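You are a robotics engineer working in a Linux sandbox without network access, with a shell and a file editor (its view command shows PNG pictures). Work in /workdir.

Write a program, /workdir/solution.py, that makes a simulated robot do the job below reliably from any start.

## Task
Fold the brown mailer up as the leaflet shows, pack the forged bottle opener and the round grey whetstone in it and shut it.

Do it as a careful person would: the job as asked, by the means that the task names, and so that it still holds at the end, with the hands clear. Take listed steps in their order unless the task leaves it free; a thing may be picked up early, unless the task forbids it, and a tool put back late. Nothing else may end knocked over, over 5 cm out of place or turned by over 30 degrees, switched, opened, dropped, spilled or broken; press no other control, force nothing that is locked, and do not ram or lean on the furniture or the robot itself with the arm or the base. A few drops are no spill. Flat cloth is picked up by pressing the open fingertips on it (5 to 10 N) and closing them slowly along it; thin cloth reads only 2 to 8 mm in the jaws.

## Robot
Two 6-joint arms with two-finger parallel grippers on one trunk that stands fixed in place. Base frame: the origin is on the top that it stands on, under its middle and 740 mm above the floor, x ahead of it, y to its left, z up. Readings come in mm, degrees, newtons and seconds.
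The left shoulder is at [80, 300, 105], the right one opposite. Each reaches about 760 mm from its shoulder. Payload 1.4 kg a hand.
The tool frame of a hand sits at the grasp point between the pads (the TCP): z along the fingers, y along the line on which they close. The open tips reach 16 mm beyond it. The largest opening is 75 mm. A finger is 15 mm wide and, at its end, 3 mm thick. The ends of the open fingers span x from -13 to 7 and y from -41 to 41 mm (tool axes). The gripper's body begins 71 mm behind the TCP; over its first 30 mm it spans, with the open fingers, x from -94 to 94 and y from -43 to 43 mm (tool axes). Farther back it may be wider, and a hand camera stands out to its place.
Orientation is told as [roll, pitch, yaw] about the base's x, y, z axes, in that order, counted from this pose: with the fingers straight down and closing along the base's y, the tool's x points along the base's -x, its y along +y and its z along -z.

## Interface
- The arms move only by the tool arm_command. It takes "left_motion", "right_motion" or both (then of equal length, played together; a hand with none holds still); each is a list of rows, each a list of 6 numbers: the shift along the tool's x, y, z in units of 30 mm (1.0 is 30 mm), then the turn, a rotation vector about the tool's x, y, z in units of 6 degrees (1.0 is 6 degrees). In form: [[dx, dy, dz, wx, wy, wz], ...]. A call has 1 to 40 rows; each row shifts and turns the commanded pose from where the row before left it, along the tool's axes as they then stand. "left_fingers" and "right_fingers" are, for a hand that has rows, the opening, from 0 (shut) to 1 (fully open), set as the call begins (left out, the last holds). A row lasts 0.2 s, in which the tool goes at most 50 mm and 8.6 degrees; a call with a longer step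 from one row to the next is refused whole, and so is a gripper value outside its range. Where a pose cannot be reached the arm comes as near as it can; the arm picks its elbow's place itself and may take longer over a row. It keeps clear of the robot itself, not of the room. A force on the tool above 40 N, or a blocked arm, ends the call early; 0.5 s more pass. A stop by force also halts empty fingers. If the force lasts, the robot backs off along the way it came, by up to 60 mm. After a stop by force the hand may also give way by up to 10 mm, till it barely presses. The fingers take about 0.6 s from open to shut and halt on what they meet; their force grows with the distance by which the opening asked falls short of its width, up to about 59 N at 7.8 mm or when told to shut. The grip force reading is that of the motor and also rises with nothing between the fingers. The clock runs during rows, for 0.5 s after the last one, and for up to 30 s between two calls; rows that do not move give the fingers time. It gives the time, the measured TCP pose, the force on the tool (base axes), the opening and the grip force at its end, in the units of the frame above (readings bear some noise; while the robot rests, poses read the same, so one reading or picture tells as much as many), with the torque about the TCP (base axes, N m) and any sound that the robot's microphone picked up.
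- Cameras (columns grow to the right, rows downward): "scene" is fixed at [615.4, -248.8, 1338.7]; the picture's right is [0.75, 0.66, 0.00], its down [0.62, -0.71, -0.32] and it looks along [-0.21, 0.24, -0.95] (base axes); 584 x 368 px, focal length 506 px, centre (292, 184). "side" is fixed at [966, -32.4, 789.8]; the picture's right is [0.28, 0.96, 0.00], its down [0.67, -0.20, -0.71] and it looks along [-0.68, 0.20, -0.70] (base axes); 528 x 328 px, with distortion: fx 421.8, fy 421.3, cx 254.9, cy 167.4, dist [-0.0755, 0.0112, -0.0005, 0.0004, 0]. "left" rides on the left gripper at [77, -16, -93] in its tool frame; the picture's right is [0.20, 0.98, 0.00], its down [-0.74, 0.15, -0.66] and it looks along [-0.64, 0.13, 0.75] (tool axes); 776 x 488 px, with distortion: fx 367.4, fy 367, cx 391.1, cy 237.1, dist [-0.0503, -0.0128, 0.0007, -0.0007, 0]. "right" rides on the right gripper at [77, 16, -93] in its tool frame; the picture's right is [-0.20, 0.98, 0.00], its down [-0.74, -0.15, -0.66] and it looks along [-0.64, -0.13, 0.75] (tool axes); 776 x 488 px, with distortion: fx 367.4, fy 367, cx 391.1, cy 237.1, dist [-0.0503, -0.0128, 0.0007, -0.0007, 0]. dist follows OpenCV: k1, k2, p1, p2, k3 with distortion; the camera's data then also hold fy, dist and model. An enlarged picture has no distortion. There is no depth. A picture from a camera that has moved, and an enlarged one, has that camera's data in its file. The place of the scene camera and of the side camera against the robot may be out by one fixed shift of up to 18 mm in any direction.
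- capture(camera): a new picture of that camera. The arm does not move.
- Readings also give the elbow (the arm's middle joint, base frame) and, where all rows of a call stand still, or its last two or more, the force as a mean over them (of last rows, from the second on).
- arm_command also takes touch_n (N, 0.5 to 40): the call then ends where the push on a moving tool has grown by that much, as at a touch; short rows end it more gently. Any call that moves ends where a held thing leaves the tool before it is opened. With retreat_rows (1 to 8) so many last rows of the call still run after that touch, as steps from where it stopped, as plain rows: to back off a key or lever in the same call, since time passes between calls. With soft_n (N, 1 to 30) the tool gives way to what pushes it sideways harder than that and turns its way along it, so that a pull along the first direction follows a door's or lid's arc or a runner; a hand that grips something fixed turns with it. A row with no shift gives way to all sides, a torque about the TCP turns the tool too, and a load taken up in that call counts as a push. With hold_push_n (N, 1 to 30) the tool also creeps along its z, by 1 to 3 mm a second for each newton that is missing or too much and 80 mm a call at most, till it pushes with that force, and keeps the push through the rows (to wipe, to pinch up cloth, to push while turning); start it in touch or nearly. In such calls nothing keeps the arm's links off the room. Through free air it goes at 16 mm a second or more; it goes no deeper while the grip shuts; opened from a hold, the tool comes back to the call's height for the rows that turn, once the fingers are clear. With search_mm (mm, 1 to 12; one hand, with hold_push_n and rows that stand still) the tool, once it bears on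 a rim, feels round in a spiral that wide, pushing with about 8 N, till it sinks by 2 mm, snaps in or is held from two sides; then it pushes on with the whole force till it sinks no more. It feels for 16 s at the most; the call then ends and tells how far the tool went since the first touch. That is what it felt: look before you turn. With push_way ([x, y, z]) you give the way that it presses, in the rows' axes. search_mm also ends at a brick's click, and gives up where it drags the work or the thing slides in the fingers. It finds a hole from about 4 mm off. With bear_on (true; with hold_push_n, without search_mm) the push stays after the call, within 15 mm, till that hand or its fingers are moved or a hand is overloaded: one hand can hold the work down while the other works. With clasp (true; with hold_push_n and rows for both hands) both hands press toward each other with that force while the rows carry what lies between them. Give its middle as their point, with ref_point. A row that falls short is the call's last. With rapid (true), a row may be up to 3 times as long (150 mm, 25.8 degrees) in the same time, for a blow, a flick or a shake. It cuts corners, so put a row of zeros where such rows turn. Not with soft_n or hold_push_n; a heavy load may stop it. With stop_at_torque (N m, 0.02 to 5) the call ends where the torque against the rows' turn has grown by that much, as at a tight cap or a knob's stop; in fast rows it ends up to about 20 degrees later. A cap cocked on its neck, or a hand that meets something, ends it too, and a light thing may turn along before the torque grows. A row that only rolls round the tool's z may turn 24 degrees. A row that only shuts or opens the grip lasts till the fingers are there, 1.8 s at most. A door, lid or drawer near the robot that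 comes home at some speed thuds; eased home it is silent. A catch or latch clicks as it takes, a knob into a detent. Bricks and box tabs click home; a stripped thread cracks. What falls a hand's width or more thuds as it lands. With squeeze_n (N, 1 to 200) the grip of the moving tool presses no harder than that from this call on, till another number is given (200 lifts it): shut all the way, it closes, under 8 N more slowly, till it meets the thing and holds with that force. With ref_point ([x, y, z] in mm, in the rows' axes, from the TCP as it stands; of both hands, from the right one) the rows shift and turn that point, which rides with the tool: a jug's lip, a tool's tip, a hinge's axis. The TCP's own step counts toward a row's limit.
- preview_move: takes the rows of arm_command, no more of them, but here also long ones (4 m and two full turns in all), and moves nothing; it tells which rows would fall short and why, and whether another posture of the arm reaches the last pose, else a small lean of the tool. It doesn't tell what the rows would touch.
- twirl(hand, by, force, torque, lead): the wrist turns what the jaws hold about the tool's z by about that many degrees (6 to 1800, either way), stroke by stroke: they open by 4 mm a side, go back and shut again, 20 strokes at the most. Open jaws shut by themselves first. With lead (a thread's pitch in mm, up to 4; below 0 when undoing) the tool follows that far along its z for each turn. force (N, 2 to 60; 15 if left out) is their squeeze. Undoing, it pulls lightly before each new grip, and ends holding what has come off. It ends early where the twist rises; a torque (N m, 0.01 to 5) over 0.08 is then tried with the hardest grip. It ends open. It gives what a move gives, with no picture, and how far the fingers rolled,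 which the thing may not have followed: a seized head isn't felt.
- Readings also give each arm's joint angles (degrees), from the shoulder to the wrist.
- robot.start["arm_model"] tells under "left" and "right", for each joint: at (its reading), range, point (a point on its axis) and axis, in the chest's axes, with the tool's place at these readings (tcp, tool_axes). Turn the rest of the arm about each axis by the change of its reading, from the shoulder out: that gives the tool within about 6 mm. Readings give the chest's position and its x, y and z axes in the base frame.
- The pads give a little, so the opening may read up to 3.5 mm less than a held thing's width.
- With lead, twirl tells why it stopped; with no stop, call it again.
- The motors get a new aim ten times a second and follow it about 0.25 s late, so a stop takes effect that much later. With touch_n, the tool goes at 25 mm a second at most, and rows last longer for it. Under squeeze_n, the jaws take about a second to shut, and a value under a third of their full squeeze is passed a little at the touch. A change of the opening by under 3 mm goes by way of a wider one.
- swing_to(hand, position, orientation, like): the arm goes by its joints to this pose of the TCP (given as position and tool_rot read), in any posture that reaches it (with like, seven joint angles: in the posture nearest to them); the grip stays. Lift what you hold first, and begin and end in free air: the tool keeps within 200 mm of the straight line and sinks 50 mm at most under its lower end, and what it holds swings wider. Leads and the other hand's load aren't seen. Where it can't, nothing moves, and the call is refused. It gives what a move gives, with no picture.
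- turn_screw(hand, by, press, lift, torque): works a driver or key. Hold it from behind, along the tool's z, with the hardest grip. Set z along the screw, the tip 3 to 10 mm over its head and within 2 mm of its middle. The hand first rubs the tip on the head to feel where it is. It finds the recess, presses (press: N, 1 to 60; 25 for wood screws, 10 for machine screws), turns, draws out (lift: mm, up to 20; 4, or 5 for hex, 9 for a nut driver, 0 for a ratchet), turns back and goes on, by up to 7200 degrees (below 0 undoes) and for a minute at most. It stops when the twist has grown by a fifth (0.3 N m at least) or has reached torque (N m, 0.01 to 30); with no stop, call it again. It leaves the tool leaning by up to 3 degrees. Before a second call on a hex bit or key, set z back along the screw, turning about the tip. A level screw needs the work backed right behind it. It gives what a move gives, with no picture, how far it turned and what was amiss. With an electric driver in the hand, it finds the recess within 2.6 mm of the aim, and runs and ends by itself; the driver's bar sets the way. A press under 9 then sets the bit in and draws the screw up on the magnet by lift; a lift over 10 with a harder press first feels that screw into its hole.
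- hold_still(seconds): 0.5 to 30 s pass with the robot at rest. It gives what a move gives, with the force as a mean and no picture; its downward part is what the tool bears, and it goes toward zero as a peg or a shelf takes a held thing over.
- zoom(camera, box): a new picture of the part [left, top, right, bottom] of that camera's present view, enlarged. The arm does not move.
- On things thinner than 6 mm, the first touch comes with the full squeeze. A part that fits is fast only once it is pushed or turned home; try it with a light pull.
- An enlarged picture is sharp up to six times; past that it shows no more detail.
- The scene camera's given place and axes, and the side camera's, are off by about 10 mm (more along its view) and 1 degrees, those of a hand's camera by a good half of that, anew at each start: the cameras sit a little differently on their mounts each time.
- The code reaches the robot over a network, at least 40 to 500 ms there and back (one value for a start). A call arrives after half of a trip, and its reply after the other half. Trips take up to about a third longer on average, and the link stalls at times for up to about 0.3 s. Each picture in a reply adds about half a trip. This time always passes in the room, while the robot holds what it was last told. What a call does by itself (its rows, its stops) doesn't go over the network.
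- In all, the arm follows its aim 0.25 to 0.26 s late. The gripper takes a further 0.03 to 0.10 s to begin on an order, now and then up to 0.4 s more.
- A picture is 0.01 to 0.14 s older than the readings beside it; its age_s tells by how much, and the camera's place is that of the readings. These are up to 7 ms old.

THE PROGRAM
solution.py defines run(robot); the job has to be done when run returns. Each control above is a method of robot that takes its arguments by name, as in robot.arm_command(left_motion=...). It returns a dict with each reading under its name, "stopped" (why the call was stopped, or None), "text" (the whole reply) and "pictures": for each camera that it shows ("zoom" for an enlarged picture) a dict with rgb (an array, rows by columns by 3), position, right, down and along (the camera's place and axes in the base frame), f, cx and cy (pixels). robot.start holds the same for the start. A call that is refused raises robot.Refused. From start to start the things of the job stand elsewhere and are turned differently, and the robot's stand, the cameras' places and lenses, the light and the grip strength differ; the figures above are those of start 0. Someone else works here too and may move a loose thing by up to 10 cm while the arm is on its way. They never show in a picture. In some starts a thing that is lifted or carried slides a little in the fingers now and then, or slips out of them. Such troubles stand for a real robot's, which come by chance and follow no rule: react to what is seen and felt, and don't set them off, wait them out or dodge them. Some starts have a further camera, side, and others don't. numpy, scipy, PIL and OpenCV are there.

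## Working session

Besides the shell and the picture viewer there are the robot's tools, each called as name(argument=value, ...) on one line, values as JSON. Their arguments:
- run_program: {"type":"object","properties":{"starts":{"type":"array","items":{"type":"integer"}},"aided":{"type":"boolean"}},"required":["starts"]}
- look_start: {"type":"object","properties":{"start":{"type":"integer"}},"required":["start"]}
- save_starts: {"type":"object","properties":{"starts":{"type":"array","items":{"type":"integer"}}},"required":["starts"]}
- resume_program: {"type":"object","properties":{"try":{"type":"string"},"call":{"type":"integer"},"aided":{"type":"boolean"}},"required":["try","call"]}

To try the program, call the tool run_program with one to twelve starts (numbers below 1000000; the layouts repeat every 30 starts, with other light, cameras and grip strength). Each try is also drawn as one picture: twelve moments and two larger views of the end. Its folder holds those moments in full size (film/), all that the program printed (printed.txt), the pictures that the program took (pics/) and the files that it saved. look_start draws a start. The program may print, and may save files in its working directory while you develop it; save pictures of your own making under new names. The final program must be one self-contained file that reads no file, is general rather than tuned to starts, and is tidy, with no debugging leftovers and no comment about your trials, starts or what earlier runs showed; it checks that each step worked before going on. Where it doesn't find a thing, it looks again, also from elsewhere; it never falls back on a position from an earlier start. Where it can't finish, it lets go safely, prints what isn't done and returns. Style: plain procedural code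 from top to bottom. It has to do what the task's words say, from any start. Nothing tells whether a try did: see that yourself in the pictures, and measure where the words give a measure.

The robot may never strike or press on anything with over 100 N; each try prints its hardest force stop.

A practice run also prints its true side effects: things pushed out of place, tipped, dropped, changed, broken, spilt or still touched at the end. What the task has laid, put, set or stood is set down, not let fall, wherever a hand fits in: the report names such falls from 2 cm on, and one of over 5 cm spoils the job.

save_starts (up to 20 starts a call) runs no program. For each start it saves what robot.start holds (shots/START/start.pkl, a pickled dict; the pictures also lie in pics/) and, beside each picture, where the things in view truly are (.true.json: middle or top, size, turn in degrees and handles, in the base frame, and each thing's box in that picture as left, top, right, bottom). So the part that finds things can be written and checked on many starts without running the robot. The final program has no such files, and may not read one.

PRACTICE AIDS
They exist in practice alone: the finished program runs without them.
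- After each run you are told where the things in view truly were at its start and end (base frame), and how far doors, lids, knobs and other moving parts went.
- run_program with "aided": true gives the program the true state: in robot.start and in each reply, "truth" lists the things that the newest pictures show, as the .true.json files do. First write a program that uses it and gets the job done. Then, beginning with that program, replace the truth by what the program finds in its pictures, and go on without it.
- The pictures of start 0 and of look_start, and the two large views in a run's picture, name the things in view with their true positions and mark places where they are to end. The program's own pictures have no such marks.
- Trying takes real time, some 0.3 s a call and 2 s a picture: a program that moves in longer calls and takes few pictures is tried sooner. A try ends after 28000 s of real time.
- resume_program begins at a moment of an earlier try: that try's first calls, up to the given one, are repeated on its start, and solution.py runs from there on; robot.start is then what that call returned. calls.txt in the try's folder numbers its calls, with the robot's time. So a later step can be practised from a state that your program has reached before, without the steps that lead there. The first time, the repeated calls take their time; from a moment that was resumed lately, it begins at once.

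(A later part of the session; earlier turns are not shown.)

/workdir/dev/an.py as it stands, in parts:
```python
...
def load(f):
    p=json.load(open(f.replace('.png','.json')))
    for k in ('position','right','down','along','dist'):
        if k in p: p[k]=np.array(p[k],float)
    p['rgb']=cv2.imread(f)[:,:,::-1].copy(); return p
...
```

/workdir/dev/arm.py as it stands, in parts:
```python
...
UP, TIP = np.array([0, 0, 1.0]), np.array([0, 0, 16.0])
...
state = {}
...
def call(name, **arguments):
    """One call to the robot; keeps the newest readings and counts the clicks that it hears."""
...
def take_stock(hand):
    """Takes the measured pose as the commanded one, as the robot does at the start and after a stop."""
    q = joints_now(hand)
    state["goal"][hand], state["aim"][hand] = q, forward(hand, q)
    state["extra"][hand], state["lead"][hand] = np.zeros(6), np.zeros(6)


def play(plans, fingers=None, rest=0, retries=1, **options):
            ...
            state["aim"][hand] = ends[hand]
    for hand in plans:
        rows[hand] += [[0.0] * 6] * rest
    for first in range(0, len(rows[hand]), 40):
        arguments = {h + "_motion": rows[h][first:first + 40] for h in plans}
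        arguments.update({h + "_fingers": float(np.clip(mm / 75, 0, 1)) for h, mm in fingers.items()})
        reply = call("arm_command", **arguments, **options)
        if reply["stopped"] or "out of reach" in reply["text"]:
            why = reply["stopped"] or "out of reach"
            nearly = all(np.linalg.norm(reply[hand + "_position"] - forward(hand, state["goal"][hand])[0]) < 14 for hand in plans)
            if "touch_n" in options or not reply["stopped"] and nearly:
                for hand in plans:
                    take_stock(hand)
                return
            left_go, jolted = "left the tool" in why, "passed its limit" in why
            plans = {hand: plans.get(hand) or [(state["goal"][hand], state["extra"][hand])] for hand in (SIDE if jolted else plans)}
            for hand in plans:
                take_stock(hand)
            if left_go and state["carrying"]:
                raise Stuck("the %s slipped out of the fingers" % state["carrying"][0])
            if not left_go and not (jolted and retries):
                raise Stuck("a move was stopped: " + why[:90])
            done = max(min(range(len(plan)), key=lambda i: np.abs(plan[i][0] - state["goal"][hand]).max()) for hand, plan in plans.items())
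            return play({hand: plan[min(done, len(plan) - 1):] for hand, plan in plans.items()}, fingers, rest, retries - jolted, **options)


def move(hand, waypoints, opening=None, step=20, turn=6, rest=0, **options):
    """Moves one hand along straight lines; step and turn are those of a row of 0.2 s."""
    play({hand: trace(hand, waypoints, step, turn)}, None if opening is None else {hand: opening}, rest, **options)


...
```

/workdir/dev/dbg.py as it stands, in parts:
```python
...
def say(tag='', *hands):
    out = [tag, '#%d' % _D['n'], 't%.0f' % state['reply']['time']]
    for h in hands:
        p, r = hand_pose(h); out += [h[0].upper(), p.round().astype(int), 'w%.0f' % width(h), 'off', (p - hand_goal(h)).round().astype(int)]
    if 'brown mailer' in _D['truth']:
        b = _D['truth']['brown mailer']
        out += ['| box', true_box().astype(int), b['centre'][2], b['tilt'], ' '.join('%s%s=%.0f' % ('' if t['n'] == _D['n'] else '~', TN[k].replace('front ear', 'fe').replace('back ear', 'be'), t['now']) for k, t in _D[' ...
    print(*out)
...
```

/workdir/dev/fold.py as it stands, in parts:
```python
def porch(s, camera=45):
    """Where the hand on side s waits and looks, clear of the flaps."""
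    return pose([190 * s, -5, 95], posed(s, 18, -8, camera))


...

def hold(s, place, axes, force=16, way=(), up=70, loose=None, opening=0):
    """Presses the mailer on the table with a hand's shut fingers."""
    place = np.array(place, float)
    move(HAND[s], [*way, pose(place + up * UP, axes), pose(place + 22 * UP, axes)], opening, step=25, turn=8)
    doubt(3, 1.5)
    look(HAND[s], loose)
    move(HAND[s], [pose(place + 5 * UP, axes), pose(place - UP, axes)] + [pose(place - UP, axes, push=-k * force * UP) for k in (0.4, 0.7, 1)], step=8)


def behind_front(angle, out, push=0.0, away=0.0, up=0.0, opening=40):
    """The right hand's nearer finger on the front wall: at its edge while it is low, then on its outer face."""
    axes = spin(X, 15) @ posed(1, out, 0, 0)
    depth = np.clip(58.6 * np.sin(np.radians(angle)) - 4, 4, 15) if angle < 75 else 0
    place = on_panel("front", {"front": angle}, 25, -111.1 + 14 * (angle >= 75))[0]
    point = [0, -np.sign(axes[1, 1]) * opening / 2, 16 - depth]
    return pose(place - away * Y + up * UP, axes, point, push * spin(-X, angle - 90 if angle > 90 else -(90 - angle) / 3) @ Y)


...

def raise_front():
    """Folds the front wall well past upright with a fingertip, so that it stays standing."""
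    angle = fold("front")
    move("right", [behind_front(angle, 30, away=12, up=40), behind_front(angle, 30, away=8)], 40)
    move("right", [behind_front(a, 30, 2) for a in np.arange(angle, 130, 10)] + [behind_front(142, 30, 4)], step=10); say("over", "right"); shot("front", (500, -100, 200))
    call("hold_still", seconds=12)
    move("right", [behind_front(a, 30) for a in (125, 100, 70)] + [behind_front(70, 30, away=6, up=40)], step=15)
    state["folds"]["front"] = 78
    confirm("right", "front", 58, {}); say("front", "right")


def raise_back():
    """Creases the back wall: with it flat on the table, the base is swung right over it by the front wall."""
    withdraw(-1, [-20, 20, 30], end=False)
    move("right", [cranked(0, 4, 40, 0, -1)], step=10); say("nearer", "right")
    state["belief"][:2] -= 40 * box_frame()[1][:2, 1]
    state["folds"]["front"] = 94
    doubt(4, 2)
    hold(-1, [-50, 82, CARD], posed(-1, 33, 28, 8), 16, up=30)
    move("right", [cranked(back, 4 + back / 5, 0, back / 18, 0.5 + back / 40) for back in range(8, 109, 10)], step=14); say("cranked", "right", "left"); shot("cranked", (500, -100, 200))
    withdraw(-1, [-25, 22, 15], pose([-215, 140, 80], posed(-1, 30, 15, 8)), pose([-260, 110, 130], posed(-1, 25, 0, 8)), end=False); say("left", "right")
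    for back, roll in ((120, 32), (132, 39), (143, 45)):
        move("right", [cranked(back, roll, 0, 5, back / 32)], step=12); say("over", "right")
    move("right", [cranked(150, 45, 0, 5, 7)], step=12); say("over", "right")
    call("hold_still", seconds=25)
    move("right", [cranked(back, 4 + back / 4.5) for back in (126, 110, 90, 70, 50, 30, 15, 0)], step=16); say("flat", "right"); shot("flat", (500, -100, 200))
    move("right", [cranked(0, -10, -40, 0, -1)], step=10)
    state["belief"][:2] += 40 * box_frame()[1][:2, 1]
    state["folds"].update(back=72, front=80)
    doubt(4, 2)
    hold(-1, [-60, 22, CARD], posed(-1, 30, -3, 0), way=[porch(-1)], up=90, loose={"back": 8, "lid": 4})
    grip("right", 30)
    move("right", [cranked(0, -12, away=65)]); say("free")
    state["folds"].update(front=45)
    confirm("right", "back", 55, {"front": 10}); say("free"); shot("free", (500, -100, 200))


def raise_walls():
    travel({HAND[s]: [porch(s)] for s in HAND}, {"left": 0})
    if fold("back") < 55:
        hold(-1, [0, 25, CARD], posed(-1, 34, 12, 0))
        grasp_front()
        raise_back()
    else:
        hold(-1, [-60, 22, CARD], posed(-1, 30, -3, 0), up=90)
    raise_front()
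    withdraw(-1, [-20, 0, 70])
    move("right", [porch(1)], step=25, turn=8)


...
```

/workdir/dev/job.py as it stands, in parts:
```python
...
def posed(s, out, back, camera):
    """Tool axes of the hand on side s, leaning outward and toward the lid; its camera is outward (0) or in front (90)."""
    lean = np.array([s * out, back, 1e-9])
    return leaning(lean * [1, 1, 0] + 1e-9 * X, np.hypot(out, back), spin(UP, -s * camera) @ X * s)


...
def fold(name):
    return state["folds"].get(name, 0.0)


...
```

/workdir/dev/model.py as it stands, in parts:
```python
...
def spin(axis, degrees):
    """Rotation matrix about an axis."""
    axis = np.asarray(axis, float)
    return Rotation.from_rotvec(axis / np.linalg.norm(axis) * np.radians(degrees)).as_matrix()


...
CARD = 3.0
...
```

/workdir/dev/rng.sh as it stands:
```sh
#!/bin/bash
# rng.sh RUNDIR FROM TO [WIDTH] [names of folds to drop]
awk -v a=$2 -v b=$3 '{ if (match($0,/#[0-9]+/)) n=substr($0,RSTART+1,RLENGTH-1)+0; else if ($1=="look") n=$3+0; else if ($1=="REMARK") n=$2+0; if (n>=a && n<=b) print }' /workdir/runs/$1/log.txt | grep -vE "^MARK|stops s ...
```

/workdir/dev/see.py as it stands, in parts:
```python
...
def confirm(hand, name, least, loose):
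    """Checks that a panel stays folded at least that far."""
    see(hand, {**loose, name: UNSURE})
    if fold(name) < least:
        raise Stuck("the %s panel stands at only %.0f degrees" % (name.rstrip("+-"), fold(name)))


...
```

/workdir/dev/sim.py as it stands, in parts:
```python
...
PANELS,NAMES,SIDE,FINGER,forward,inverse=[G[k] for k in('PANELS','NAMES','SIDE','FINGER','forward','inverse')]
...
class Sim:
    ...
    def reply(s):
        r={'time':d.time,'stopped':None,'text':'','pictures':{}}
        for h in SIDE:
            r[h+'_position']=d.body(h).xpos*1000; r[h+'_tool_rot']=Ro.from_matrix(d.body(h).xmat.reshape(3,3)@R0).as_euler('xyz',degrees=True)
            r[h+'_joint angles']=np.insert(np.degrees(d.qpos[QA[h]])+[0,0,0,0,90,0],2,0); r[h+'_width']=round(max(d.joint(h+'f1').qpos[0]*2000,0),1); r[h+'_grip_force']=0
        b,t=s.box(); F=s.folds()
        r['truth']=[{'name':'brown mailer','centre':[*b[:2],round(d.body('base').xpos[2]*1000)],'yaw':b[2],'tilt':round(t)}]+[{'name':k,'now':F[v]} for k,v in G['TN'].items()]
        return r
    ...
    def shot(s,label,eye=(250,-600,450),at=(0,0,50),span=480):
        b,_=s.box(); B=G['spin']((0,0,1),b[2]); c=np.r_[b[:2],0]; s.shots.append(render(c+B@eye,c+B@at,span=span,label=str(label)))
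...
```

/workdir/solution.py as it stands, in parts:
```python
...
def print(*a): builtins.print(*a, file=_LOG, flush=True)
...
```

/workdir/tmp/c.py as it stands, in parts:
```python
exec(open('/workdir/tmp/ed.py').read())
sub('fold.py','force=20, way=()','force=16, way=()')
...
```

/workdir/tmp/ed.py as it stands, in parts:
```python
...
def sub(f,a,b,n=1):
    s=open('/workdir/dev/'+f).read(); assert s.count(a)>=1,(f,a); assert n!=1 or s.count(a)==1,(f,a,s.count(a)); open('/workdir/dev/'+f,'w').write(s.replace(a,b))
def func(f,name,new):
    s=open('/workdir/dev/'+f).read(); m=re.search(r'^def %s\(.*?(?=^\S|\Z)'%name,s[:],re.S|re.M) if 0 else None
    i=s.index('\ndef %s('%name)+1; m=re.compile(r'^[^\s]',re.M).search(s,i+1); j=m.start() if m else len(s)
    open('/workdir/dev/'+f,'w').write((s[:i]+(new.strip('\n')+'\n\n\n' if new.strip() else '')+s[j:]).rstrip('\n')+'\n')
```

```bash
cd /workdir; for a in "64 236 256" "70 255 276" "84 203 216"; do set -- $a; echo == $1; dev/rng.sh 063_start$1 $2 $3 150 | grep REMARK; done; cat > tmp/q.py <<'E'
import pickle,sys,numpy as np
np.set_printoptions(precision=1,suppress=True,linewidth=200)
G={}; exec(open('/workdir/solution.py').read().split('# ---- development only')[0],G)
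L=pickle.load(open('/workdir/runs/%s/log.pkl'%sys.argv[1],'rb'))
for n,name,r,s in L:
    if int(sys.argv[2])<=n<=int(sys.argv[3]) and 'left_position' in r:
        print(n,name[:7],'%.0f'%r['time'],*['%s aim-pos %s F %s w%.0f'%(h[0],s['aim'][h][0]-r[h+'_position'],np.array(r[h+'_contact_force']),r[h+'_width']) for h in('left','right')],(r['stopped'] or '')[:60])
E
cd tmp; python3 q.py 063_start64 240 262
```

```text
== 64
 REMARK 243 ['stopped in row 3 (right hand): the held thing left the tool; the commanded pose is now the measured one']
 REMARK 249 ['heard: click, click']
== 70
 REMARK 261 ['stopped in row 3 (right hand): the held thing left the tool; the commanded pose is now the measured one']
 REMARK 273 ['heard: click, click']
== 84
 REMARK 207 ['stopped in row 3 (right hand): the held thing left the tool; the commanded pose is now the measured one']
240 arm_com 526 l aim-pos [-12.2   9.9 -14. ] F [-1.6 -0.2 10.1] w23 r aim-pos [-1.6 -6.5 -7.7] F [-0.4 -1.8  1.7] w42 
241 arm_com 528 l aim-pos [-12.1   9.8 -13.9] F [-2.3  0.1  9.3] w23 r aim-pos [-2.  -6.4 -9.7] F [-0.5 -2.   2.5] w35 
242 arm_com 529 l aim-pos [-12.    9.8 -13.8] F [-2.6 -0.1 10.4] w23 r aim-pos [-2.4 -0.5 -6.8] F [-1.  -2.7  2.1] w30 
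243 arm_com 531 l aim-pos [-11.7  10.9 -14.9] F [ 1.  -1.4  1.5] w24 r aim-pos [-2.5  3.8 -5. ] F [1.  1.4 2. ] w36 stopped in row 3 (right hand): the held thing left the tool;
244 arm_com 532 l aim-pos [-11.8  10.9 -14.9] F [-0.6 -0.5  1.4] w24 r aim-pos [-4.1  2.6 -5.9] F [0.9 0.7 4.7] w28 
245 arm_com 533 l aim-pos [-11.9  10.9 -15. ] F [-0.4  0.9  0.8] w24 r aim-pos [ 0.3 -0.9 -1.1] F [-0.3  0.   1.4] w16 
246 arm_com 536 l aim-pos [-12.   10.8 -15. ] F [-0.1  1.1  1.1] w24 r aim-pos [ 1.  -1.2 -0.5] F [-0.2  0.6  2.7] w15 
247 arm_com 538 l aim-pos [-12.2  10.6 -15. ] F [-0.8  0.4  1.7] w24 r aim-pos [-0.2 -2.3 -2.4] F [ 0.5 -0.1  2.6] w12 
248 arm_com 539 l aim-pos [-12.2  10.6 -15. ] F [-0.1  1.   0.6] w24 r aim-pos [-1.1 -1.2 -1.9] F [1.3 2.8 2. ] w9 
249 arm_com 542 l aim-pos [-12.5  10.3 -15. ] F [-1.  -0.1  1. ] w24 r aim-pos [ -7.7  -3.8 -14.7] F [-0.6 -3.4  6.5] w10 
250 arm_com 544 l aim-pos [-12.5  10.4 -15. ] F [0.5 0.  1. ] w24 r aim-pos [ 0.8 -0.1  5.1] F [0.2 1.3 0.2] w26 
251 arm_com 545 l aim-pos [-12.5  10.4 -15. ] F [0.1 0.3 1. ] w24 r aim-pos [ 0.6 -0.9  2.1] F [0.  0.8 0. ] w26 
252 arm_com 547 l aim-pos [-12.5  10.3 -15. ] F [-0.1  0.9  0.9] w24 r aim-pos [ 2.  -1.8 -4.3] F [-0.5  0.2  1. ] w0 
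253 arm_com 549 l aim-pos [-12.6  10.3 -15. ] F [0.  0.1 0.6] w24 r aim-pos [-23.4 -29.2 -39.4] F [-0.4 -1.3 19.2] w0 
254 arm_com 552 l aim-pos [-12.5  10.3 -15. ] F [-1.1  0.1  1.1] w24 r aim-pos [2.5 0.7 2.7] F [-0.6 -0.4 -0.2] w0 
255 arm_com 555 l aim-pos [-12.3   9.  -10.1] F [ 0.6 -0.1 -0.1] w24 r aim-pos [2.2 0.8 2.6] F [-0.9 -0.3 -0.8] w0 
257 arm_com 558 l aim-pos [-12.2   8.9 -10. ] F [0.1 0.2 0.8] w24 r aim-pos [-2.7  1.7 -3.4] F [ 0.3 -0.1  0.8] w36 
259 arm_com 561 l aim-pos [-12.1   8.8  -9.9] F [ 0.  -0.3  0.7] w24 r aim-pos [-3.5  0.2 -4.5] F [ 0.5 -0.4  1.5] w36 
260 arm_com 562 l aim-pos [-12.    8.7  -9.9] F [0.6 0.3 0.1] w24 r aim-pos [0.8 2.  1.3] F [-0.3 -0.5  0.8] w2 
261 arm_com 565 l aim-pos [-12.    8.7  -9.8] F [0.9 0.  0.9] w24 r aim-pos [-2.  -3.3 -1.8] F [0.3 2.7 0.7] w2 
262 arm_com 567 l aim-pos [ -9.8   7.7 -13.5] F [-0.1 -0.1  0.9] w24 r aim-pos [-1.9 -3.3 -1.7] F [0.2 1.1 0.2] w2 
```

```bash
cd /workdir/tmp; cat > q2.py <<'E'
import pickle,sys,glob,numpy as np
for d in sorted(glob.glob('/workdir/runs/%s*'%sys.argv[1])):
    try: L=pickle.load(open(d+'/log.pkl','rb'))
    except Exception: continue
    out=[]
    for n,name,r,s in L:
        if name=='capture':
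            r=s['reply']
            for h in('left','right'):
                e=np.linalg.norm(s['aim'][h][0]-r[h+'_position'])
                if e>10 and not s['extra'][h].any(): out.append('%s%d:%.0f'%(h[0],n,e))
    print(d[-11:],' '.join(out)[:200])
E
python3 q2.py 063; cd ..; grep -h "out of reach" runs/06[0-3]*/log.txt | cut -c1-250 | sort | uniq -c | sort -rn | head -5; grep -n "touch_n" dev/{carry,pack,job,fold,main}.py | cut -c1-170
```

```text
063_start60 
063_start63 l272:13 l293:17 l299:13
063_start64 l256:18 l258:18 l263:18 l293:16 l303:18 l305:15 l306:15 l308:14 l313:19 l343:16 l353:19 l355:14 l356:14 l358:21 l371:14 l377:14 r377:10 l386:13 l392:22 l403:22 l414:22 l425:22 l436:21 l447:22 l462:19 
063_start68 
063_start70 l276:15 l278:15 l283:16 r315:33 r325:35 r327:32 r328:32 r330:52 r342:34 r344:29 r345:29 r347:52 r359:35 r361:30 r362:30 r364:51
063_start72 l292:14 l298:12
063_start73 
063_start74 
063_start76 
063_start78 r250:33 r251:33 r261:33 r262:33 r264:33 r265:33 r267:34 r280:36 r286:31 r297:31 r308:31 r319:31 r330:35 l553:12 l554:12 l590:11 l591:11 l601:14
063_start84 l173:11 l176:12 l230:10 r230:17 r232:12 r233:12 l235:13 r235:11 l255:13 r274:17 r275:17 r285:46 r287:24 r288:24 r290:19 r308:16 r325:28 r335:46 r337:28 r338:28 r340:15 r358:17 r380:24
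      2 <run_path>.Stuck: a move was stopped: out of reach
      1 Trouble: a move was stopped: out of reach.
      1    REMARK 596 ["left hand out of reach, approached as far as the arm can: row 5 (row 5: the arm would meet the robot's body; short by 4.0 mm and 0.0 degrees)"]
      1    REMARK 433 ["right hand out of reach, approached as far as the arm can: row 1 (row 1: the arm would meet the robot's body; short by 3.0 mm and 1.0 degrees)"]
      1    REMARK 383 ['right hand out of reach, approached as far as the arm can: row 5 (row 5: joint 4 at its end (1 is at the shoulder); short by 6.0 mm and 0.0 degrees)']
dev/main.py:17:                move(hand, [pose([*place[:2], 0], axes)], step=5, touch_n=10)
```

```bash
cd /workdir; cat dev/carry.py
```

```text
# For each thing: the jaws' opening round it, the widths at which they hold it, and half its length.
JAWS = {OPENER: (40, 11, 25), STONE: (75, 48, 59)}
EXTENT = {OPENER: 67, STONE: 28}


def foot(hand):
    return np.array([60.0, 300 * SIDE[hand]])


def bearing(way):
    return np.degrees(np.arctan2(way[1], way[0]))


def heading_to(degrees):
    return np.array([np.cos(np.radians(degrees)), np.sin(np.radians(degrees))])


def from_box(x, y):
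    centre, frame = box_frame()
    return (centre + frame @ [x, y, 0])[:2]


def on_table(stance, up=0.0, push=0.0):
    """The waypoint of a stance: the fingertips' x, y, z in the base frame, the heading toward which the hand leans
    and has its camera, that lean, and its lean aside."""
    x, y, z, heading, tilt, side = stance
    toward = spin(UP, heading - state["belief"][2]) @ X
    return pose(to_box([x, y, z + up]), spin(toward, side) @ leaning(toward, tilt, toward), push=-push * UP)


def across(hand, start, end):
    """Waypoints from one stance to another that keep clear of the arm's own foot."""
    ends = np.array([start, end], float)
    ends[:, :2] -= foot(hand)
    ends[:, 3] = [wrapped(stance[3] - bearing(-stance[:2])) for stance in ends]
    least, way = np.linalg.norm(ends[:, :2], axis=1).min(), []
    for t in np.linspace(0, 1, 7)[1:]:
        stance = ends[0] + t * (ends[1] - ends[0])
        stance[3] += bearing(-stance[:2])
        stance[:2] = foot(hand) + stance[:2] * max(1, min(least + 150 * min(t, 1 - t), 260) / np.linalg.norm(stance[:2]))
        way.append(on_table(stance))
    return way


def leaflet_room(places):
    """How far places are from the leaflet's stand."""
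    x, y, yaw = state["leaflet"]
    local = (places - [x, y]) @ spin(UP, yaw)[:2, :2]
    return np.linalg.norm(np.maximum(np.abs(local - [0, 96]) - [210, 96], 0), axis=-1)


def body_room(hand, waypoint):
    """Roughly how far a hand keeps from the robot's post and feet and from the leaflet."""
    place, axes = forward(hand, solve(hand, waypoint)[0])
    corners = [[x, y, z] for x, half, z in ((0, 25, 16), (-50, 35, -35), (-94, 43, -80), (104, 25, -105), (-44, 35, -190)) for y in (-half, half)]
    points = place + corners @ axes.T
    post = np.linalg.norm(points[:, :2] - [10, 0], axis=1) - np.where(points[:, 2] < 70, 62, 30)
    feet = [np.linalg.norm(np.maximum(np.abs(points[:, :2] - foot(h)) - [0, 45] * (points[:, 2:] < 50), 0), axis=1) - 75 for h in SIDE]
    return min(post.min(), np.min(feet), leaflet_room(points[:, :2]).min() - 15)


def way_is_clear(hand, waypoints):
    """Asks the robot whether the arm gets through these waypoints without meeting itself."""
    goals = [solve(hand, waypoint) for waypoint in waypoints]
    if min(room for _, _, room in goals) < 1:
        return False
    rows, (p, r), q = [], state["aim"][hand], state["goal"][hand]
    for goal, _, _ in goals:
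        count = min(int(np.abs(goal - q).max() / 8) + 1, 40 // len(goals))
        for t in np.arange(1, count + 1) / count:
            p1, r1 = forward(hand, q + t * (goal - q))
            rows.append([float(v) for v in np.r_[r.T @ (p1 - p) / 30, turn_of(r.T @ r1) / 6]])
            p, r = p1, r1
        q = goal
    return "fall short" not in call("preview_move", **{hand + "_motion": rows})["text"]


def lookouts():
    """Pictures of the table from ever more places; the arms move only when one more is asked for."""
    yield from map(picture, state["shift"])
    swing({hand: [ALOFT] for hand in SIDE}, dict.fromkeys(SIDE, 75))
    for hand in SIDE:
        for turn, roll in ((0, 105), (35, 105), (35, -105), (0, -105)):
            swing({hand: [np.add(ALOFT, [turn, 0, 0, 12, 0, roll])]})
            pictures = [picture(hand)] + [picture("scene")] * (turn > 0 and roll > 0)
            swing({hand: [ALOFT]})
            yield from pictures


def search(name, pictures=()):
    """Looks for a thing all over the table, but not where a closer look has shown that it isn't."""
    best = None, 0.5
    for pic in chain(pictures, lookouts()):
        pic = {**pic, "mask": pic["mask"].copy()}
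        for place in state["not at"][name]:
            (u, v), depth = project(pic, [*place[:2], 8])
            if depth > 100:
                cv2.circle(pic["mask"], (int(u), int(v)), int(40 * pic["f"] / depth), 1, -1)
        best = max(best, find_thing(name, pic, np.array([300.0, 0]), 720, 4.0), key=lambda match: match[1])
        print("   search", name, best)
        if best[1] > 0.64:
            break
    if best[0] is None:
        raise Stuck("the %s is nowhere to be seen" % name)
    state["things"][name] = best[0]


def grasps(name, hands):
    """Ways to take a thing, the best first: hand, shift along the opener, turn against the thing, lean and lean aside."""
    x, y, yaw = state["things"][name]
    rated = []
    for hand in hands:
        home = bearing(foot(hand) - [x, y]) - yaw
        if name == STONE:
            ways = [(0, home + turn, 0) for turn in (0, -25, 25, -50, 50, -80, 80)]
        else:
            ways = [(shift, turn, side) for shift in (8, -15, -35) for turn in (0, 180) for side in (0, -10, 10, -20, 20, -30, 30)]
        for shift, turn, side in ways:
            for tilt in (25, 17, 32, 8, 37, 42, 46, -4):
                grasp = hand, shift, turn, tilt, side
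                stations = [on_table(stance_for(state["things"][name], grasp), up) for up in (0, 25)]
                room = min(solve(hand, waypoint)[2] for waypoint in stations)
                if room > 2:
                    cost = abs(tilt - 25) + 1.5 * abs(side) + abs(shift - 8) / 2 + abs(wrapped(turn - home)) / 20
                    rated.append((cost - 2 * min(room, 10) - 1.5 * min(body_room(hand, stations[0]), 30), grasp))
    return [grasp for _, grasp in sorted(rated)]


def stance_for(thing, grasp):
    """The stance of a grasp on a thing that lies at (x, y, yaw)."""
    _, shift, turn, tilt, side = grasp
    place = thing[:2] + heading_to(thing[2]) * shift - heading_to(thing[2] + turn) * 4
    return np.r_[place, max(2, tilt - 37), thing[2] + turn, tilt, side]


def overlook(hand, stance):
    """A stance above another, from which the camera looks down on its place."""
    above = np.r_[stance[:2], 50, stance[3], min(stance[4], 17), stance[5]]
    for _ in range(30):
        if solve(hand, on_table(above))[2] > 4:
            return above
        above[:2] += 8 * unit(foot(hand) - above[:2])
    return stance + [0, 0, 23, 0, 0, 0]


def descent(stance, margin=0):
    """The way down to a stance, or one that is that much nearer to the robot's post."""
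    stance = np.r_[stance[:2] + margin * unit([10, 0] - stance[:2]), stance[2:]]
    return [on_table(stance, 20), on_table(stance)]


def gate(hand, z=96):
    """The stance beside the folded tray through which a hand comes and goes."""
    s = -SIDE[hand]
    return np.r_[from_box(230 * s, 48), z, state["belief"][2] + 90 - 100 * s, 22, 0]


def aside(s):
    """Where the hand on side s leaves the tray to the other."""
    return pose([255 * s, 15, 125], posed(s, 22, -4, 20))


def take(name, hands, tray):
    """Looks at a thing from near by, grips it and lifts it a little. Gives the grasp and the stance, or None."""
    for hand in hands:
        if tray:
            travel({hand: [on_table(gate(hand))]})
        grip(hand, JAWS[name][0] + 8, rest=0)
        for grasp in grasps(name, [hand])[:25]:
            stance = stance_for(state["things"][name], grasp)
            above = overlook(hand, stance)
            way = across(hand, gate(hand), above) if tray else [on_table(above)]
            if way_is_clear(hand, way + descent(stance, 6)):
                break
        else:
            continue
        print("   grasp", name, grasp)
        travel({hand: way}, {hand: JAWS[name][0]})
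        expected = state["things"].pop(name)
        found, score = find_thing(name, picture(hand), expected[:2], 150, 2.0)
        print("   near", found, score, expected)
        if score < 0.45:
            state["not at"][name].append(expected)
        else:
            found[2] = found[2] if name == OPENER else expected[2]
            state["things"][name] = found
            stance = stance_for(found, grasp)
            if np.linalg.norm(found[:2] - expected[:2]) < 55 and abs(wrapped(found[2] - expected[2])) < 25 and way_is_clear(hand, descent(stance, 4)):
                move(hand, descent(stance), step=10)
                grip(hand, 0)
                if JAWS[name][1] < width(hand) < JAWS[name][2]:
                    state["carrying"] = name, hand
                    late = (from_box(*hand_pose(hand)[0][:2]) - stance[:2]) @ heading_to(found[2]) * (name == OPENER)
                    move(hand, [on_table(stance, 25)], step=10); say("lifted %.0f" % late, hand)
                    return (hand, grasp[1] + late, *grasp[2:]), stance + [0, 0, 25, 0, 0, 0]
                grip(hand, JAWS[name][0])
                move(hand, [on_table(stance, 25), on_table(above)])
        travel({hand: way[-2::-1] + [on_table(gate(hand))]}) if tray else swing({hand: [ALOFT]})
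        return None
    raise Stuck("the %s is out of reach" % name)


def set_down(name, hand, stance, up):
    """Lowers the thing in the hand till it rests, lets go and lifts the hand that far."""
    if width(hand) < JAWS[name][1]:
        raise Stuck("the %s slipped out of the fingers" % name)
    move(hand, [on_table(stance, 10), on_table(stance), on_table(stance, 0, 2)], step=9); say("down", hand)
    state["carrying"], state["things"][name][:2] = None, stance[:2]
    move(hand, [on_table(stance, 1)], width(hand) + 9, rest=2)
    move(hand, [on_table(stance, up)], step=15)


def ground_map(pictures):
    """Places on a grid, and how far each is from the table's edge and from whatever stands on the table."""
    cell, centre = 10.0, np.array([300.0, 0])
    seen = ground = 0
    for pic in pictures:
        colour, valid = from_above(pic, centre, 800, cell, 0)
        light, warmth = ground_of(colour, valid)
        seen = seen + valid.astype(np.float32)
        ground = ground + (valid & (warmth > -0.05) & (warmth < 0.4) & (np.abs(light) < 0.4) & (colour[..., 1] > -0.05)).astype(np.float32)
    share = sum(weight * cv2.GaussianBlur(ground, (0, 0), blur) for weight, blur in ((1, 2), (0.05, 8)))
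    share /= sum(weight * cv2.GaussianBlur(seen, (0, 0), blur) for weight, blur in ((1, 2), (0.05, 8))) + 0.002
    steps = np.arange(-800, 801, cell)
    grid = centre + np.stack(np.meshgrid(steps, steps), -1)
    free = share > 0.62
    for place in [[10, 0], *map(foot, SIDE), *state["things"].values(), state["belief"]]:
        free |= np.linalg.norm(grid - place[:2], axis=-1) < 65
    free |= leaflet_room(grid) < 40
    room = cv2.distanceTransform(free.astype(np.uint8), cv2.DIST_L2, 5) * cell
    labels = cv2.connectedComponents((room > 45).astype(np.uint8))[1]
    return grid, room * (labels == labels.flat[np.linalg.norm(grid - state["belief"][:2], axis=-1).argmin()])


def card_room(places):
    """How far places are from where the flat mailer lies, slides and turns."""
    start, end = state["belief"][:3], spot_for(state["belief"][2])
    rim = EDGES[1][::6] @ spin(UP, start[2])[:2, :2].T
    room = np.linalg.norm(places - TURNING_SPOT, axis=-1) - 250
    for t in np.linspace(0, 1, 6):
        room = np.minimum(room, cKDTree(rim + start[:2] + t * (end - start)[:2]).query(places)[0])
    return room


def in_the_way(name):
    x, y, yaw = state["things"][name]
    return card_room(np.array([x, y]) + np.outer([-1, 0, 1], heading_to(yaw)) * (EXTENT[name] - 28)).min() < -5


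def parking(name, hand, grid, room):
    """Places for a thing that is in the way, the best first, and the room that the best leaves. Where this hand
    has none, they are places at which the other hand can take the thing over."""
    def distance(place):
        return np.linalg.norm(grid - place[:2], axis=-1)

    other = state["things"][STONE if name == OPENER else OPENER]
    reach = distance(foot(hand))
    room = np.min([room - 70, distance(other) - 110, leaflet_room(grid) - 90, (reach - 200) / 2, 580 - reach, grid[..., 0] - 100], 0)
    clear = np.min([room, card_room(grid) - EXTENT[name], grid[..., 1] * SIDE[hand] - 80], 0)
    if clear.max() > -15:
        merit = np.minimum(clear, 45) - distance(state["things"][name]) / 40
    else:
        merit = np.min([room, 520 - distance(foot(hand) * [1, -1]), grid[..., 0] - 160], 0).clip(None, 15) - distance(state["things"][name]) / 10
    return [grid.reshape(-1, 2)[i] for i in np.argsort(-merit, None)[:40:4]], clear.max()


def park(name):
    """Moves a thing out of the mailer's way."""
    places = {hand: parking(name, hand, *state["ground"]) for hand in SIDE}
    taken = take(name, sorted(SIDE, key=lambda hand: -min(places[hand][1], 15) + np.linalg.norm(foot(hand) - state["things"][name][:2]) / 100), False)
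    if taken:
        grasp, start = taken
        hand = grasp[0]
        for place, turn in ((place, turn) for place in places[hand][0] for turn in (0, 40, -40, 80, -80)):
            thing = np.r_[place, bearing(foot(hand if places[hand][1] > -15 else HAND[SIDE[hand]]) - place) + turn - grasp[2]]
            end = stance_for(thing, grasp)
            way = across(hand, start, end + [0, 0, 30, 0, 0, 0])
            if min(body_room(hand, waypoint) for waypoint in way[2:]) > 10 and way_is_clear(hand, way + [on_table(end)]):
                print("   park", thing, places[hand][1])
                state["things"][name] = thing
                move(hand, way, step=25)
                break
        else:
            end = start - [0, 0, 25, 0, 0, 0]
        set_down(name, hand, end, 35)
        swing({hand: [ALOFT]})


def survey():
    """Finds the flat mailer, the leaflet and the two things, and maps the table."""
    first = {camera: picture(camera) for camera in state["shift"]}
    rise()
    best = None, 0.15
    for pic in chain(first.values(), lookouts()):
        best = max(best, find_mailer(pic, np.array([300.0, 0]), 520, range(0, 360, 5)), key=lambda match: match[1])
        print("   blank", best)
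        if best[1] > 0.55:
            break
    if best[0] is None:
        raise Stuck("the mailer is nowhere to be seen")
    state["belief"][:3] = best[0]
    for hand, point in sorted((best_spot([hand]) for hand in SIDE), key=lambda spot: -elbow_room(*spot)):
        if elbow_room(hand, point) > 0 or not state["calibrated"]:
            hover({hand: point})
            swing({hand: [ALOFT]})
    pictures = []
    for camera, shift in state["shift"].items():
        now = picture(camera)
        found, score = find_mailer(now, state["belief"][:2], 70, state["belief"][2] + np.arange(-4, 5, 2))
        error = np.r_[state["belief"][:2] - found[:2], 0] if score > 0.3 else np.zeros(3)
        shift += error
        pictures += [{**pic, "position": now["position"] + error} for pic in (now, first[camera])]
    found, score = max(map(find_leaflet, pictures), key=lambda match: match[1])
    state["leaflet"] = found if score > 0.5 else np.array([9e3, 0, 0])
    print("   leaflet", found, score, state["shift"])
    for name in JAWS:
        search(name, pictures)
    state["ground"] = ground_map(pictures)


def clear_away(name):
    """Sets a thing aside if it lies where the mailer is to be slid and folded."""
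    for _ in range(6):
        if name not in state["things"]:
            search(name)
        if not in_the_way(name):
            return
        park(name)
    raise Stuck("the %s is still in the way" % name)


def tray_room(hand, stance, opening):
    """How far a hand keeps from the open tray's walls and lid."""
    place, axes = on_table(stance)[:2]
    fingers = [np.linspace(part[:-1], part[1:], 4) for part in (finger_points(opening, side) for side in (-1, 1))]
    body = [[x, y, -71] for x in (-94, -40, 10) for y in (-43, 43)] + [[x, y - 16 * SIDE[hand], -86] for x in (70, 81, 92, 104) for y in (-17, 0, 17)]
    x, y, z = (place + (np.r_[np.reshape(fingers, (-1, 3)), body] - TIP) @ axes.T).T
    walls = np.maximum(np.abs(np.maximum(np.abs(x) - 95, np.abs(y) - 55)) - 5, z - 62)
    q = solve(hand, on_table(stance))[0]
    link = box_frame()[1].T @ about(2, -SIDE[hand] * np.radians(q[0])) @ about(1, np.radians(q[1:4].sum()))
    motor = place - axes @ (TOOL + TIP) - 95 * link[:, 0]
    return min(walls.min(), np.min(50 + 0.06 * z - y), 20 + 0.06 * motor[2] - motor[1])


def stances_in_tray(name, grasp):
    """Ways to lay a thing in the tray, the best first. The opener lies askew along the front wall, the stone behind its tail."""
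    hand, shift, turn, tilt, side = grasp
    if name == OPENER:
        state["ring side"] = ring = -SIDE[hand] * (-1 if turn else 1)
        spots = [(ring * x, y, 90 - ring * (90 - skew)) for x, y, skew in ((14, -17, 16), (13, -13, 17), (12, -9, 19), (10, -8, 14))]
    else:
        spots = [(-state["ring side"] * x, y, -90 - turn) for x, y in ((42, 11), (37, 9), (31, 6))]
    rated = []
    for rank, (x, y, yaw) in enumerate(spots):
        for lean, aside in product((5, 10, 15, 20, 25, 30), (-16, -8, 0, 8, 16)):
            stance = stance_for(np.r_[from_box(x, y), state["belief"][2] + yaw], (hand, shift, turn, lean, aside))
            stance[2] = CARD + max(2, tilt - 37) + np.radians(abs(lean - tilt)) * (EXTENT[name] - 10) * 0.7
            if min(solve(hand, on_table(stance, up))[2] for up in (0, 96 - stance[2])) > 2:
                room = tray_room(hand, stance, width(hand) + 9)
                rated.append((4 * rank + abs(lean - tilt) + abs(aside - side) - 4 * min(room, 5), room, *stance))
    print("   tray", np.array(sorted(rated)[:2]))
    return [np.array(row[2:]) for row in sorted(rated)]


def carry_in(name, grasp, start):
    """Carries a thing low over the table, lifts it over the side wall and lays it in the tray."""
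    hand, s = grasp[0], -SIDE[grasp[0]]
    low = np.r_[gate(hand, start[2] + 5)[:4], min(grasp[3], 30), 0]
    move(hand, across(hand, start, low) + [on_table(gate(hand))], step=25); say("gate", hand)
    doubt(3, 1.5)
    look(hand, {"back": 3, "front": 3})
    for end in stances_in_tray(name, grasp)[:12]:
        height = 96 + 1.5 * max(abs(lean - grasp[3]) for lean in (end[4], gate(hand)[4])) * EXTENT[name] / 67
        over = np.r_[end[:2] - 14 * box_frame()[1][:2, 1] * (name == STONE), height, end[3:]]
        side = np.r_[from_box(130 * s, -18), height, over[3] + wrapped(gate(hand)[3] - over[3]) / 4, over[4:]]
        way = [on_table(stance) for stance in (gate(hand, height), side, over)]
        if way_is_clear(hand, way + [on_table(end)]):
            break
    else:
        raise Stuck("the %s cannot be brought into the tray" % name)
    move(hand, way, step=18); say("over", hand); shot("over")
    end[:2] += np.clip(over[:2] - from_box(*hand_pose(hand)[0][:2]), -10, 10) * 0.7
    move(hand, [on_table(end, 45)], step=15); say("in", hand)
    set_down(name, hand, end, 45); shot("down")
    move(hand, way[::-1], step=25)
    travel({hand: [aside(s)]})
    before = state["belief"][:2].copy()
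    doubt(3, 1.5)
    see(hand, {"back": 3, "lid": 3})
    if np.linalg.norm(state["belief"][:2] - before) > 20:
        raise Stuck("the tray was pushed aside")


def pack(name):
    travel({HAND[s]: [aside(s)] for s in HAND})
    for _ in range(6):
        if name not in state["things"]:
            search(name)
        place = state["things"][name][:2]
        if np.all(np.abs(to_box([*place, 0])[:2]) < [80, 45]):
            return
        taken = take(name, sorted(SIDE, key=lambda hand: np.linalg.norm(foot(hand) - place)), True)
        if taken:
            carry_in(name, *taken)
    raise Stuck("the %s could not be picked up" % name)
```

```bash
cd /workdir; cp -r dev bak/063; python3 - <<'E'
exec(open('/workdir/tmp/ed.py').read())
sub('arm','''            why = reply["stopped"] or "out of reach"
            nearly = all(np.linalg.norm(reply[hand + "_position"] - forward(hand, state["goal"][hand])[0]) < 14 for hand in plans)
            if "touch_n" in options or not reply["stopped"] and nearly:
                for hand in plans:
                    take_stock(hand)
                return
            left_go, jolted = "left the tool" in why, "passed its limit" in why
            plans = {hand: plans.get(hand) or [(state["goal"][hand], state["extra"][hand])] for hand in (SIDE if jolted else plans)}
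            for hand in plans:
                take_stock(hand)
''','''            why = reply["stopped"] or "out of reach"
            nearly = all(np.linalg.norm(reply[hand + "_position"] - forward(hand, state["goal"][hand])[0]) < 14 for hand in plans)
            plans = {hand: plans.get(hand) or [(state["goal"][hand], state["extra"][hand])] for hand in (SIDE if reply["stopped"] else plans)}
            for hand in plans:
                take_stock(hand)
            if "touch_n" in options or not reply["stopped"] and nearly:
                return
            left_go, jolted = "left the tool" in why, "passed its limit" in why
''')
E
cat tmp/ed.py; python3 dev/build.py e33; for mt in .27 .2; do S=5 MU=0.55 MT=$mt python3 dev/sim.py 250 4 -90 front=43 back=71 | cut -c1-170; done
```

```text
import re
def sub(f,a,b,n=1):
    s=open('/workdir/dev/'+f).read(); assert s.count(a)>=1,(f,a); assert n!=1 or s.count(a)==1,(f,a,s.count(a)); open('/workdir/dev/'+f,'w').write(s.replace(a,b))
def func(f,name,new):
    s=open('/workdir/dev/'+f).read(); m=re.search(r'^def %s\(.*?(?=^\S|\Z)'%name,s[:],re.S|re.M) if 0 else None
    i=s.index('\ndef %s('%name)+1; m=re.compile(r'^[^\s]',re.M).search(s,i+1); j=m.start() if m else len(s)
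    open('/workdir/dev/'+f,'w').write((s[:i]+(new.strip('\n')+'\n\n\n' if new.strip() else '')+s[j:]).rstrip('\n')+'\n')
over #7 t17 R [ 37 -10  24] w40 off [ 12 -11 -11] | box [273  -4 -77] 2 0 front=80 back=60
Traceback (most recent call last):
  File "solution", line 2059, in run
  File "solution", line 2048, in trial
  File "solution", line 1146, in raise_walls
  File "solution", line 1109, in raise_front
  File "solution", line 653, in confirm
Stuck: the front panel stands at only 46 degrees

 sim 32 s, real 2 s
over #7 t17 R [37 -7 25] w40 off [ 12  -8 -10] | box [281  -4 -73] 2 0 front=74 back=60
Traceback (most recent call last):
  File "solution", line 2059, in run
  File "solution", line 2048, in trial
  File "solution", line 1146, in raise_walls
  File "solution", line 1109, in raise_front
  File "solution", line 653, in confirm
Stuck: the front panel stands at only 42 degrees

 sim 32 s, real 2 sTraceback (most recent call last):
  File "<stdin>", line 2, in <module>
  File "<string>", line 3, in sub
FileNotFoundError: [Errno 2] No such file or directory: '/workdir/dev/arm'
```

```bash
cd /workdir; python3 - <<'E'
exec(open('/workdir/tmp/ed.py').read())
sub('arm.py','''            if "touch_n" in options or not reply["stopped"] and nearly:
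                for hand in plans:
                    take_stock(hand)
                return
            left_go, jolted = "left the tool" in why, "passed its limit" in why
            plans = {hand: plans.get(hand) or [(state["goal"][hand], state["extra"][hand])] for hand in (SIDE if jolted else plans)}
            for hand in plans:
                take_stock(hand)
''','''            plans = {hand: plans.get(hand) or [(state["goal"][hand], state["extra"][hand])] for hand in (SIDE if reply["stopped"] else plans)}
            for hand in plans:
                take_stock(hand)
            if "touch_n" in options or not reply["stopped"] and nearly:
                return
            left_go, jolted = "left the tool" in why, "passed its limit" in why
''')
sub('fold.py','''def behind_front(angle, out, push=0.0, away=0.0, up=0.0, opening=40):''','''def behind_front(angle, out, push=0.0, away=0.0, up=0.0, opening=40, x=25):''')
sub('fold.py','''{"front": angle}, 25, -111.1''','''{"front": angle}, x, -111.1''')
func('fold.py','raise_front','''
def raise_front():
    """Folds the front wall well past upright with a fingertip, so that it stays standing."""
    def behind(angle, push=0.0, away=0.0, up=0.0):
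        return behind_front(angle, OUT, push, away, up, x=XR)

    angle = fold("front")
    move("right", [behind(angle, away=12, up=40), behind(angle, away=8)], 40)
    move("right", [behind(a, 2) for a in np.arange(angle, 130, 10)] + [behind(142, 4)], step=10); say("over", "right"); shot("front", (500, -100, 200))
    call("hold_still", seconds=12)
    move("right", [behind(a) for a in (125, 100, 70)] + [behind(70, away=6, up=40)], step=15)
    state["folds"]["front"] = 78
    confirm("right", "front", 58, {}); say("front", "right")


def hold_floor(**options):
    """The left hand presses on the floor between the raised walls with two fingertips, so that it cannot spin."""
    hold(-1, [XL, 22, CARD], posed(-1, OUTL, 0, 0), FH, up=90, opening=OPEN, **options)


import os
OUT, XR, XL, OUTL, FH, OPEN = eval(os.environ.get("RF", "36,10,-50,36,20,30"))
''')
sub('fold.py','''    hold(-1, [-60, 22, CARD], posed(-1, 30, -3, 0), way=[porch(-1)], up=90, loose={"back": 8, "lid": 4})''','''    hold_floor(way=[porch(-1)], loose={"back": 8, "lid": 4})''')
sub('fold.py','''        hold(-1, [-60, 22, CARD], posed(-1, 30, -3, 0), up=90)''','''        hold_floor()''')
E
python3 dev/build.py e33; for rf in "30,25,-60,30,20,0" "30,25,-60,30,20,30" "36,10,-50,36,20,0" "36,10,-50,36,20,30" "40,0,-45,38,20,30" "36,10,-50,36,16,30"; do echo "RF $rf"; for mt in .27 .2; do RF=$rf S=5 MU=0.55 MT=$mt python3 dev/sim.py 250 4 -90 front=43 back=71 | grep -E "^over|SIM|RANGE" | cut -c1-150; done; done
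```

```text
RF 30,25,-60,30,20,0
over #7 t17 R [ 37 -12  23] w40 off [ 12 -13 -12] | box [271  -4 -78] 2 0 front=80 back=60
over #7 t17 R [37 -8 25] w40 off [ 12  -9 -11] | box [276  -5 -76] 2 0 front=80 back=60
RF 30,25,-60,30,20,30
over #7 t17 R [ 35 -16  23] w40 off [ 10 -17 -12] | box [267  -1 -81] 2 0 front=80 back=60
over #7 t17 R [ 36 -11  24] w40 off [ 11 -12 -11] | box [272  -2 -78] 2 0 front=80 back=60
RF 36,10,-50,36,20,0
over #7 t17 R [ 20 -18  21] w40 off [ 10 -19 -14] | box [267  -3 -81] 2 0 front=80 back=60
over #7 t17 R [ 21 -13  22] w40 off [ 11 -14 -13] | box [274  -4 -78] 2 0 front=79 back=60
RF 36,10,-50,36,20,30
over #7 t17 R [ 4 -9 37] w40 off [ -6 -10   2] | box [252   1 -88] 2 0 front=130 back=60
over #7 t17 R [ 19 -17  22] w40 off [  9 -18 -13] | box [269  -2 -80] 2 0 front=80 back=60
RF 40,0,-45,38,20,30
over #7 t18 R [-7 -6 40] w40 off [-7 -7  5] | box [252   1 -89] 2 0 front=132 back=60
   SIM SELF 8 right fingB/left railA
   SIM HIT {'right camera/front ear+': 8.2}
over #7 t18 R [ -3 -12  36] w40 off [ -3 -13   0] | box [258   0 -86] 2 0 front=120 back=60 fe+=-2
   SIM SELF 7 right fingB/left railA
RF 36,10,-50,36,16,30
over #7 t17 R [ 19 -18  22] w40 off [  9 -19 -14] | box [267  -1 -81] 2 0 front=80 back=60
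over #7 t17 R [ 20 -13  22] w40 off [ 10 -14 -13] | box [273  -1 -79] 2 0 front=79 back=60
```

```bash
cd /workdir; python3 - <<'E'
exec(open('/workdir/tmp/ed.py').read())
sub('fold.py','''def hold(s, place, axes, force=16, way=(), up=70, loose=None, opening=0):
    """Presses the mailer on the table with a hand's shut fingers."""''','''def hold(s, place, axes, force=16, way=(), up=70, loose=None, opening=0, slant=(0, 0, 0)):
    """Presses the mailer on the table with a hand's fingertips."""''')
sub('fold.py','''push=-k * force * UP) for k in (0.4, 0.7, 1)], step=8)''','''push=k * force * (slant - UP)) for k in (0.4, 0.7, 1)], step=8)''')
sub('fold.py','''opening=OPEN, **options)''','''opening=OPEN, slant=-SL * Y, **options)''')
sub('fold.py','''OUT, XR, XL, OUTL, FH, OPEN = eval(os.environ.get("RF", "36,10,-50,36,20,30"))''','''OUT, XR, XL, OUTL, FH, OPEN, SL, PU, IN = eval(os.environ.get("RF", "36,10,-50,36,20,30,.15,3.5,9"))''')
sub('fold.py','''-111.1 + 14 * (angle >= 75))[0]''','''-111.1 + np.interp(angle, (74, 75, 95, 120, 140), (0, 14, IN, IN, 14)))[0]''')
sub('fold.py','''[behind(a, 2) for a in np.arange(angle, 130, 10)]''','''[behind(a, 2 if a < 70 else PU) for a in np.arange(angle, 130, 10)]''')
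E
python3 dev/build.py e33; for rf in "36,10,-50,36,20,30,.15,2,14" "36,10,-50,36,20,30,0,3.5,9" "36,10,-50,36,20,30,.15,3.5,9" "36,10,-50,36,20,0,.15,3.5,9" "33,18,-55,33,20,30,.18,3.5,10" "33,18,-55,33,20,0,.18,3.5,10" ; do echo "RF $rf"; for mt in .5 .27 .2; do RF=$rf S=5 MU=0.55 MT=$mt python3 dev/sim.py 250 4 -90 front=43 back=71 | grep -E "^over|SIM|RANGE" | cut -c1-150; done; done
```

```text
RF 36,10,-50,36,20,30,.15,2,14
over #7 t17 R [ 3 -6 41] w40 off [-7 -7  5] | box [250   3 -89] 2 0 front=133 back=60 fe+=-1 fe-=-1
over #7 t17 R [ 3 -6 40] w40 off [-7 -7  4] | box [251   2 -89] 2 0 front=133 back=60 fe+=-1 fe-=-1
over #7 t17 R [ 4 -8 38] w40 off [-6 -9  2] | box [252   1 -88] 2 0 front=131 back=60
RF 36,10,-50,36,20,30,0,3.5,9
over #7 t17 R [ 4 -1 42] w40 off [-6 -2  7] | box [250   3 -89] 2 0 front=136 back=60 fe+=-3 fe-=-3
over #7 t17 R [ 5  4 43] w40 off [-5  3  8] | box [257   0 -86] 2 0 front=134 back=60 fe+=-1 fe-=-1
over #7 t17 R [ 7  2 41] w40 off [-3  1  6] | box [259  -1 -85] 2 0 front=132 back=60
RF 36,10,-50,36,20,30,.15,3.5,9
over #7 t17 R [ 4 -3 43] w40 off [-6 -4  8] | box [250   3 -89] 2 0 front=133 back=60 fe+=-1 fe-=-1
over #7 t17 R [ 4  0 43] w40 off [-6 -1  7] | box [253   0 -88] 2 0 front=135 back=60 fe+=-2 fe-=-2
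over #7 t17 R [ 5  2 43] w40 off [-5  1  7] | box [256   0 -86] 2 0 front=134 back=60 fe+=-2 fe-=-2
RF 36,10,-50,36,20,0,.15,3.5,9
over #7 t17 R [ 4 -2 42] w40 off [-6 -3  7] | box [250   3 -89] 2 0 front=136 back=60 fe+=-3 fe-=-3
over #7 t17 R [ 5  3 43] w40 off [-5  2  8] | box [256   0 -85] 2 0 front=134 back=60 fe+=-2 fe-=-2
over #7 t17 R [ 6  3 42] w40 off [-4  2  7] | box [258  -1 -85] 2 0 front=133 back=60 fe+=-1 fe-=-1
RF 33,18,-55,33,20,30,.18,3.5,10
over #7 t17 R [12 -2 41] w40 off [-6 -3  6] | box [250   3 -89] 2 0 front=135 back=60 fe+=-3 fe-=-3
over #7 t17 R [13  1 42] w40 off [-5  0  7] | box [254   0 -87] 2 0 front=134 back=60 fe+=-2 fe-=-2
over #7 t17 R [14  2 42] w40 off [-4  1  7] | box [256   0 -86] 2 0 front=133 back=60 fe+=-1 fe-=-1
RF 33,18,-55,33,20,0,.18,3.5,10
over #7 t17 R [12 -3 41] w40 off [-6 -4  6] | box [249   3 -89] 2 0 front=136 back=60 fe+=-3 fe-=-3
over #7 t17 R [14  3 42] w40 off [-4  1  7] | box [256   0 -85] 2 0 front=133 back=60 fe+=-1 fe-=-1
over #7 t17 R [16 -1 39] w40 off [-2 -2  3] | box [259  -1 -84] 2 0 front=129 back=60
```

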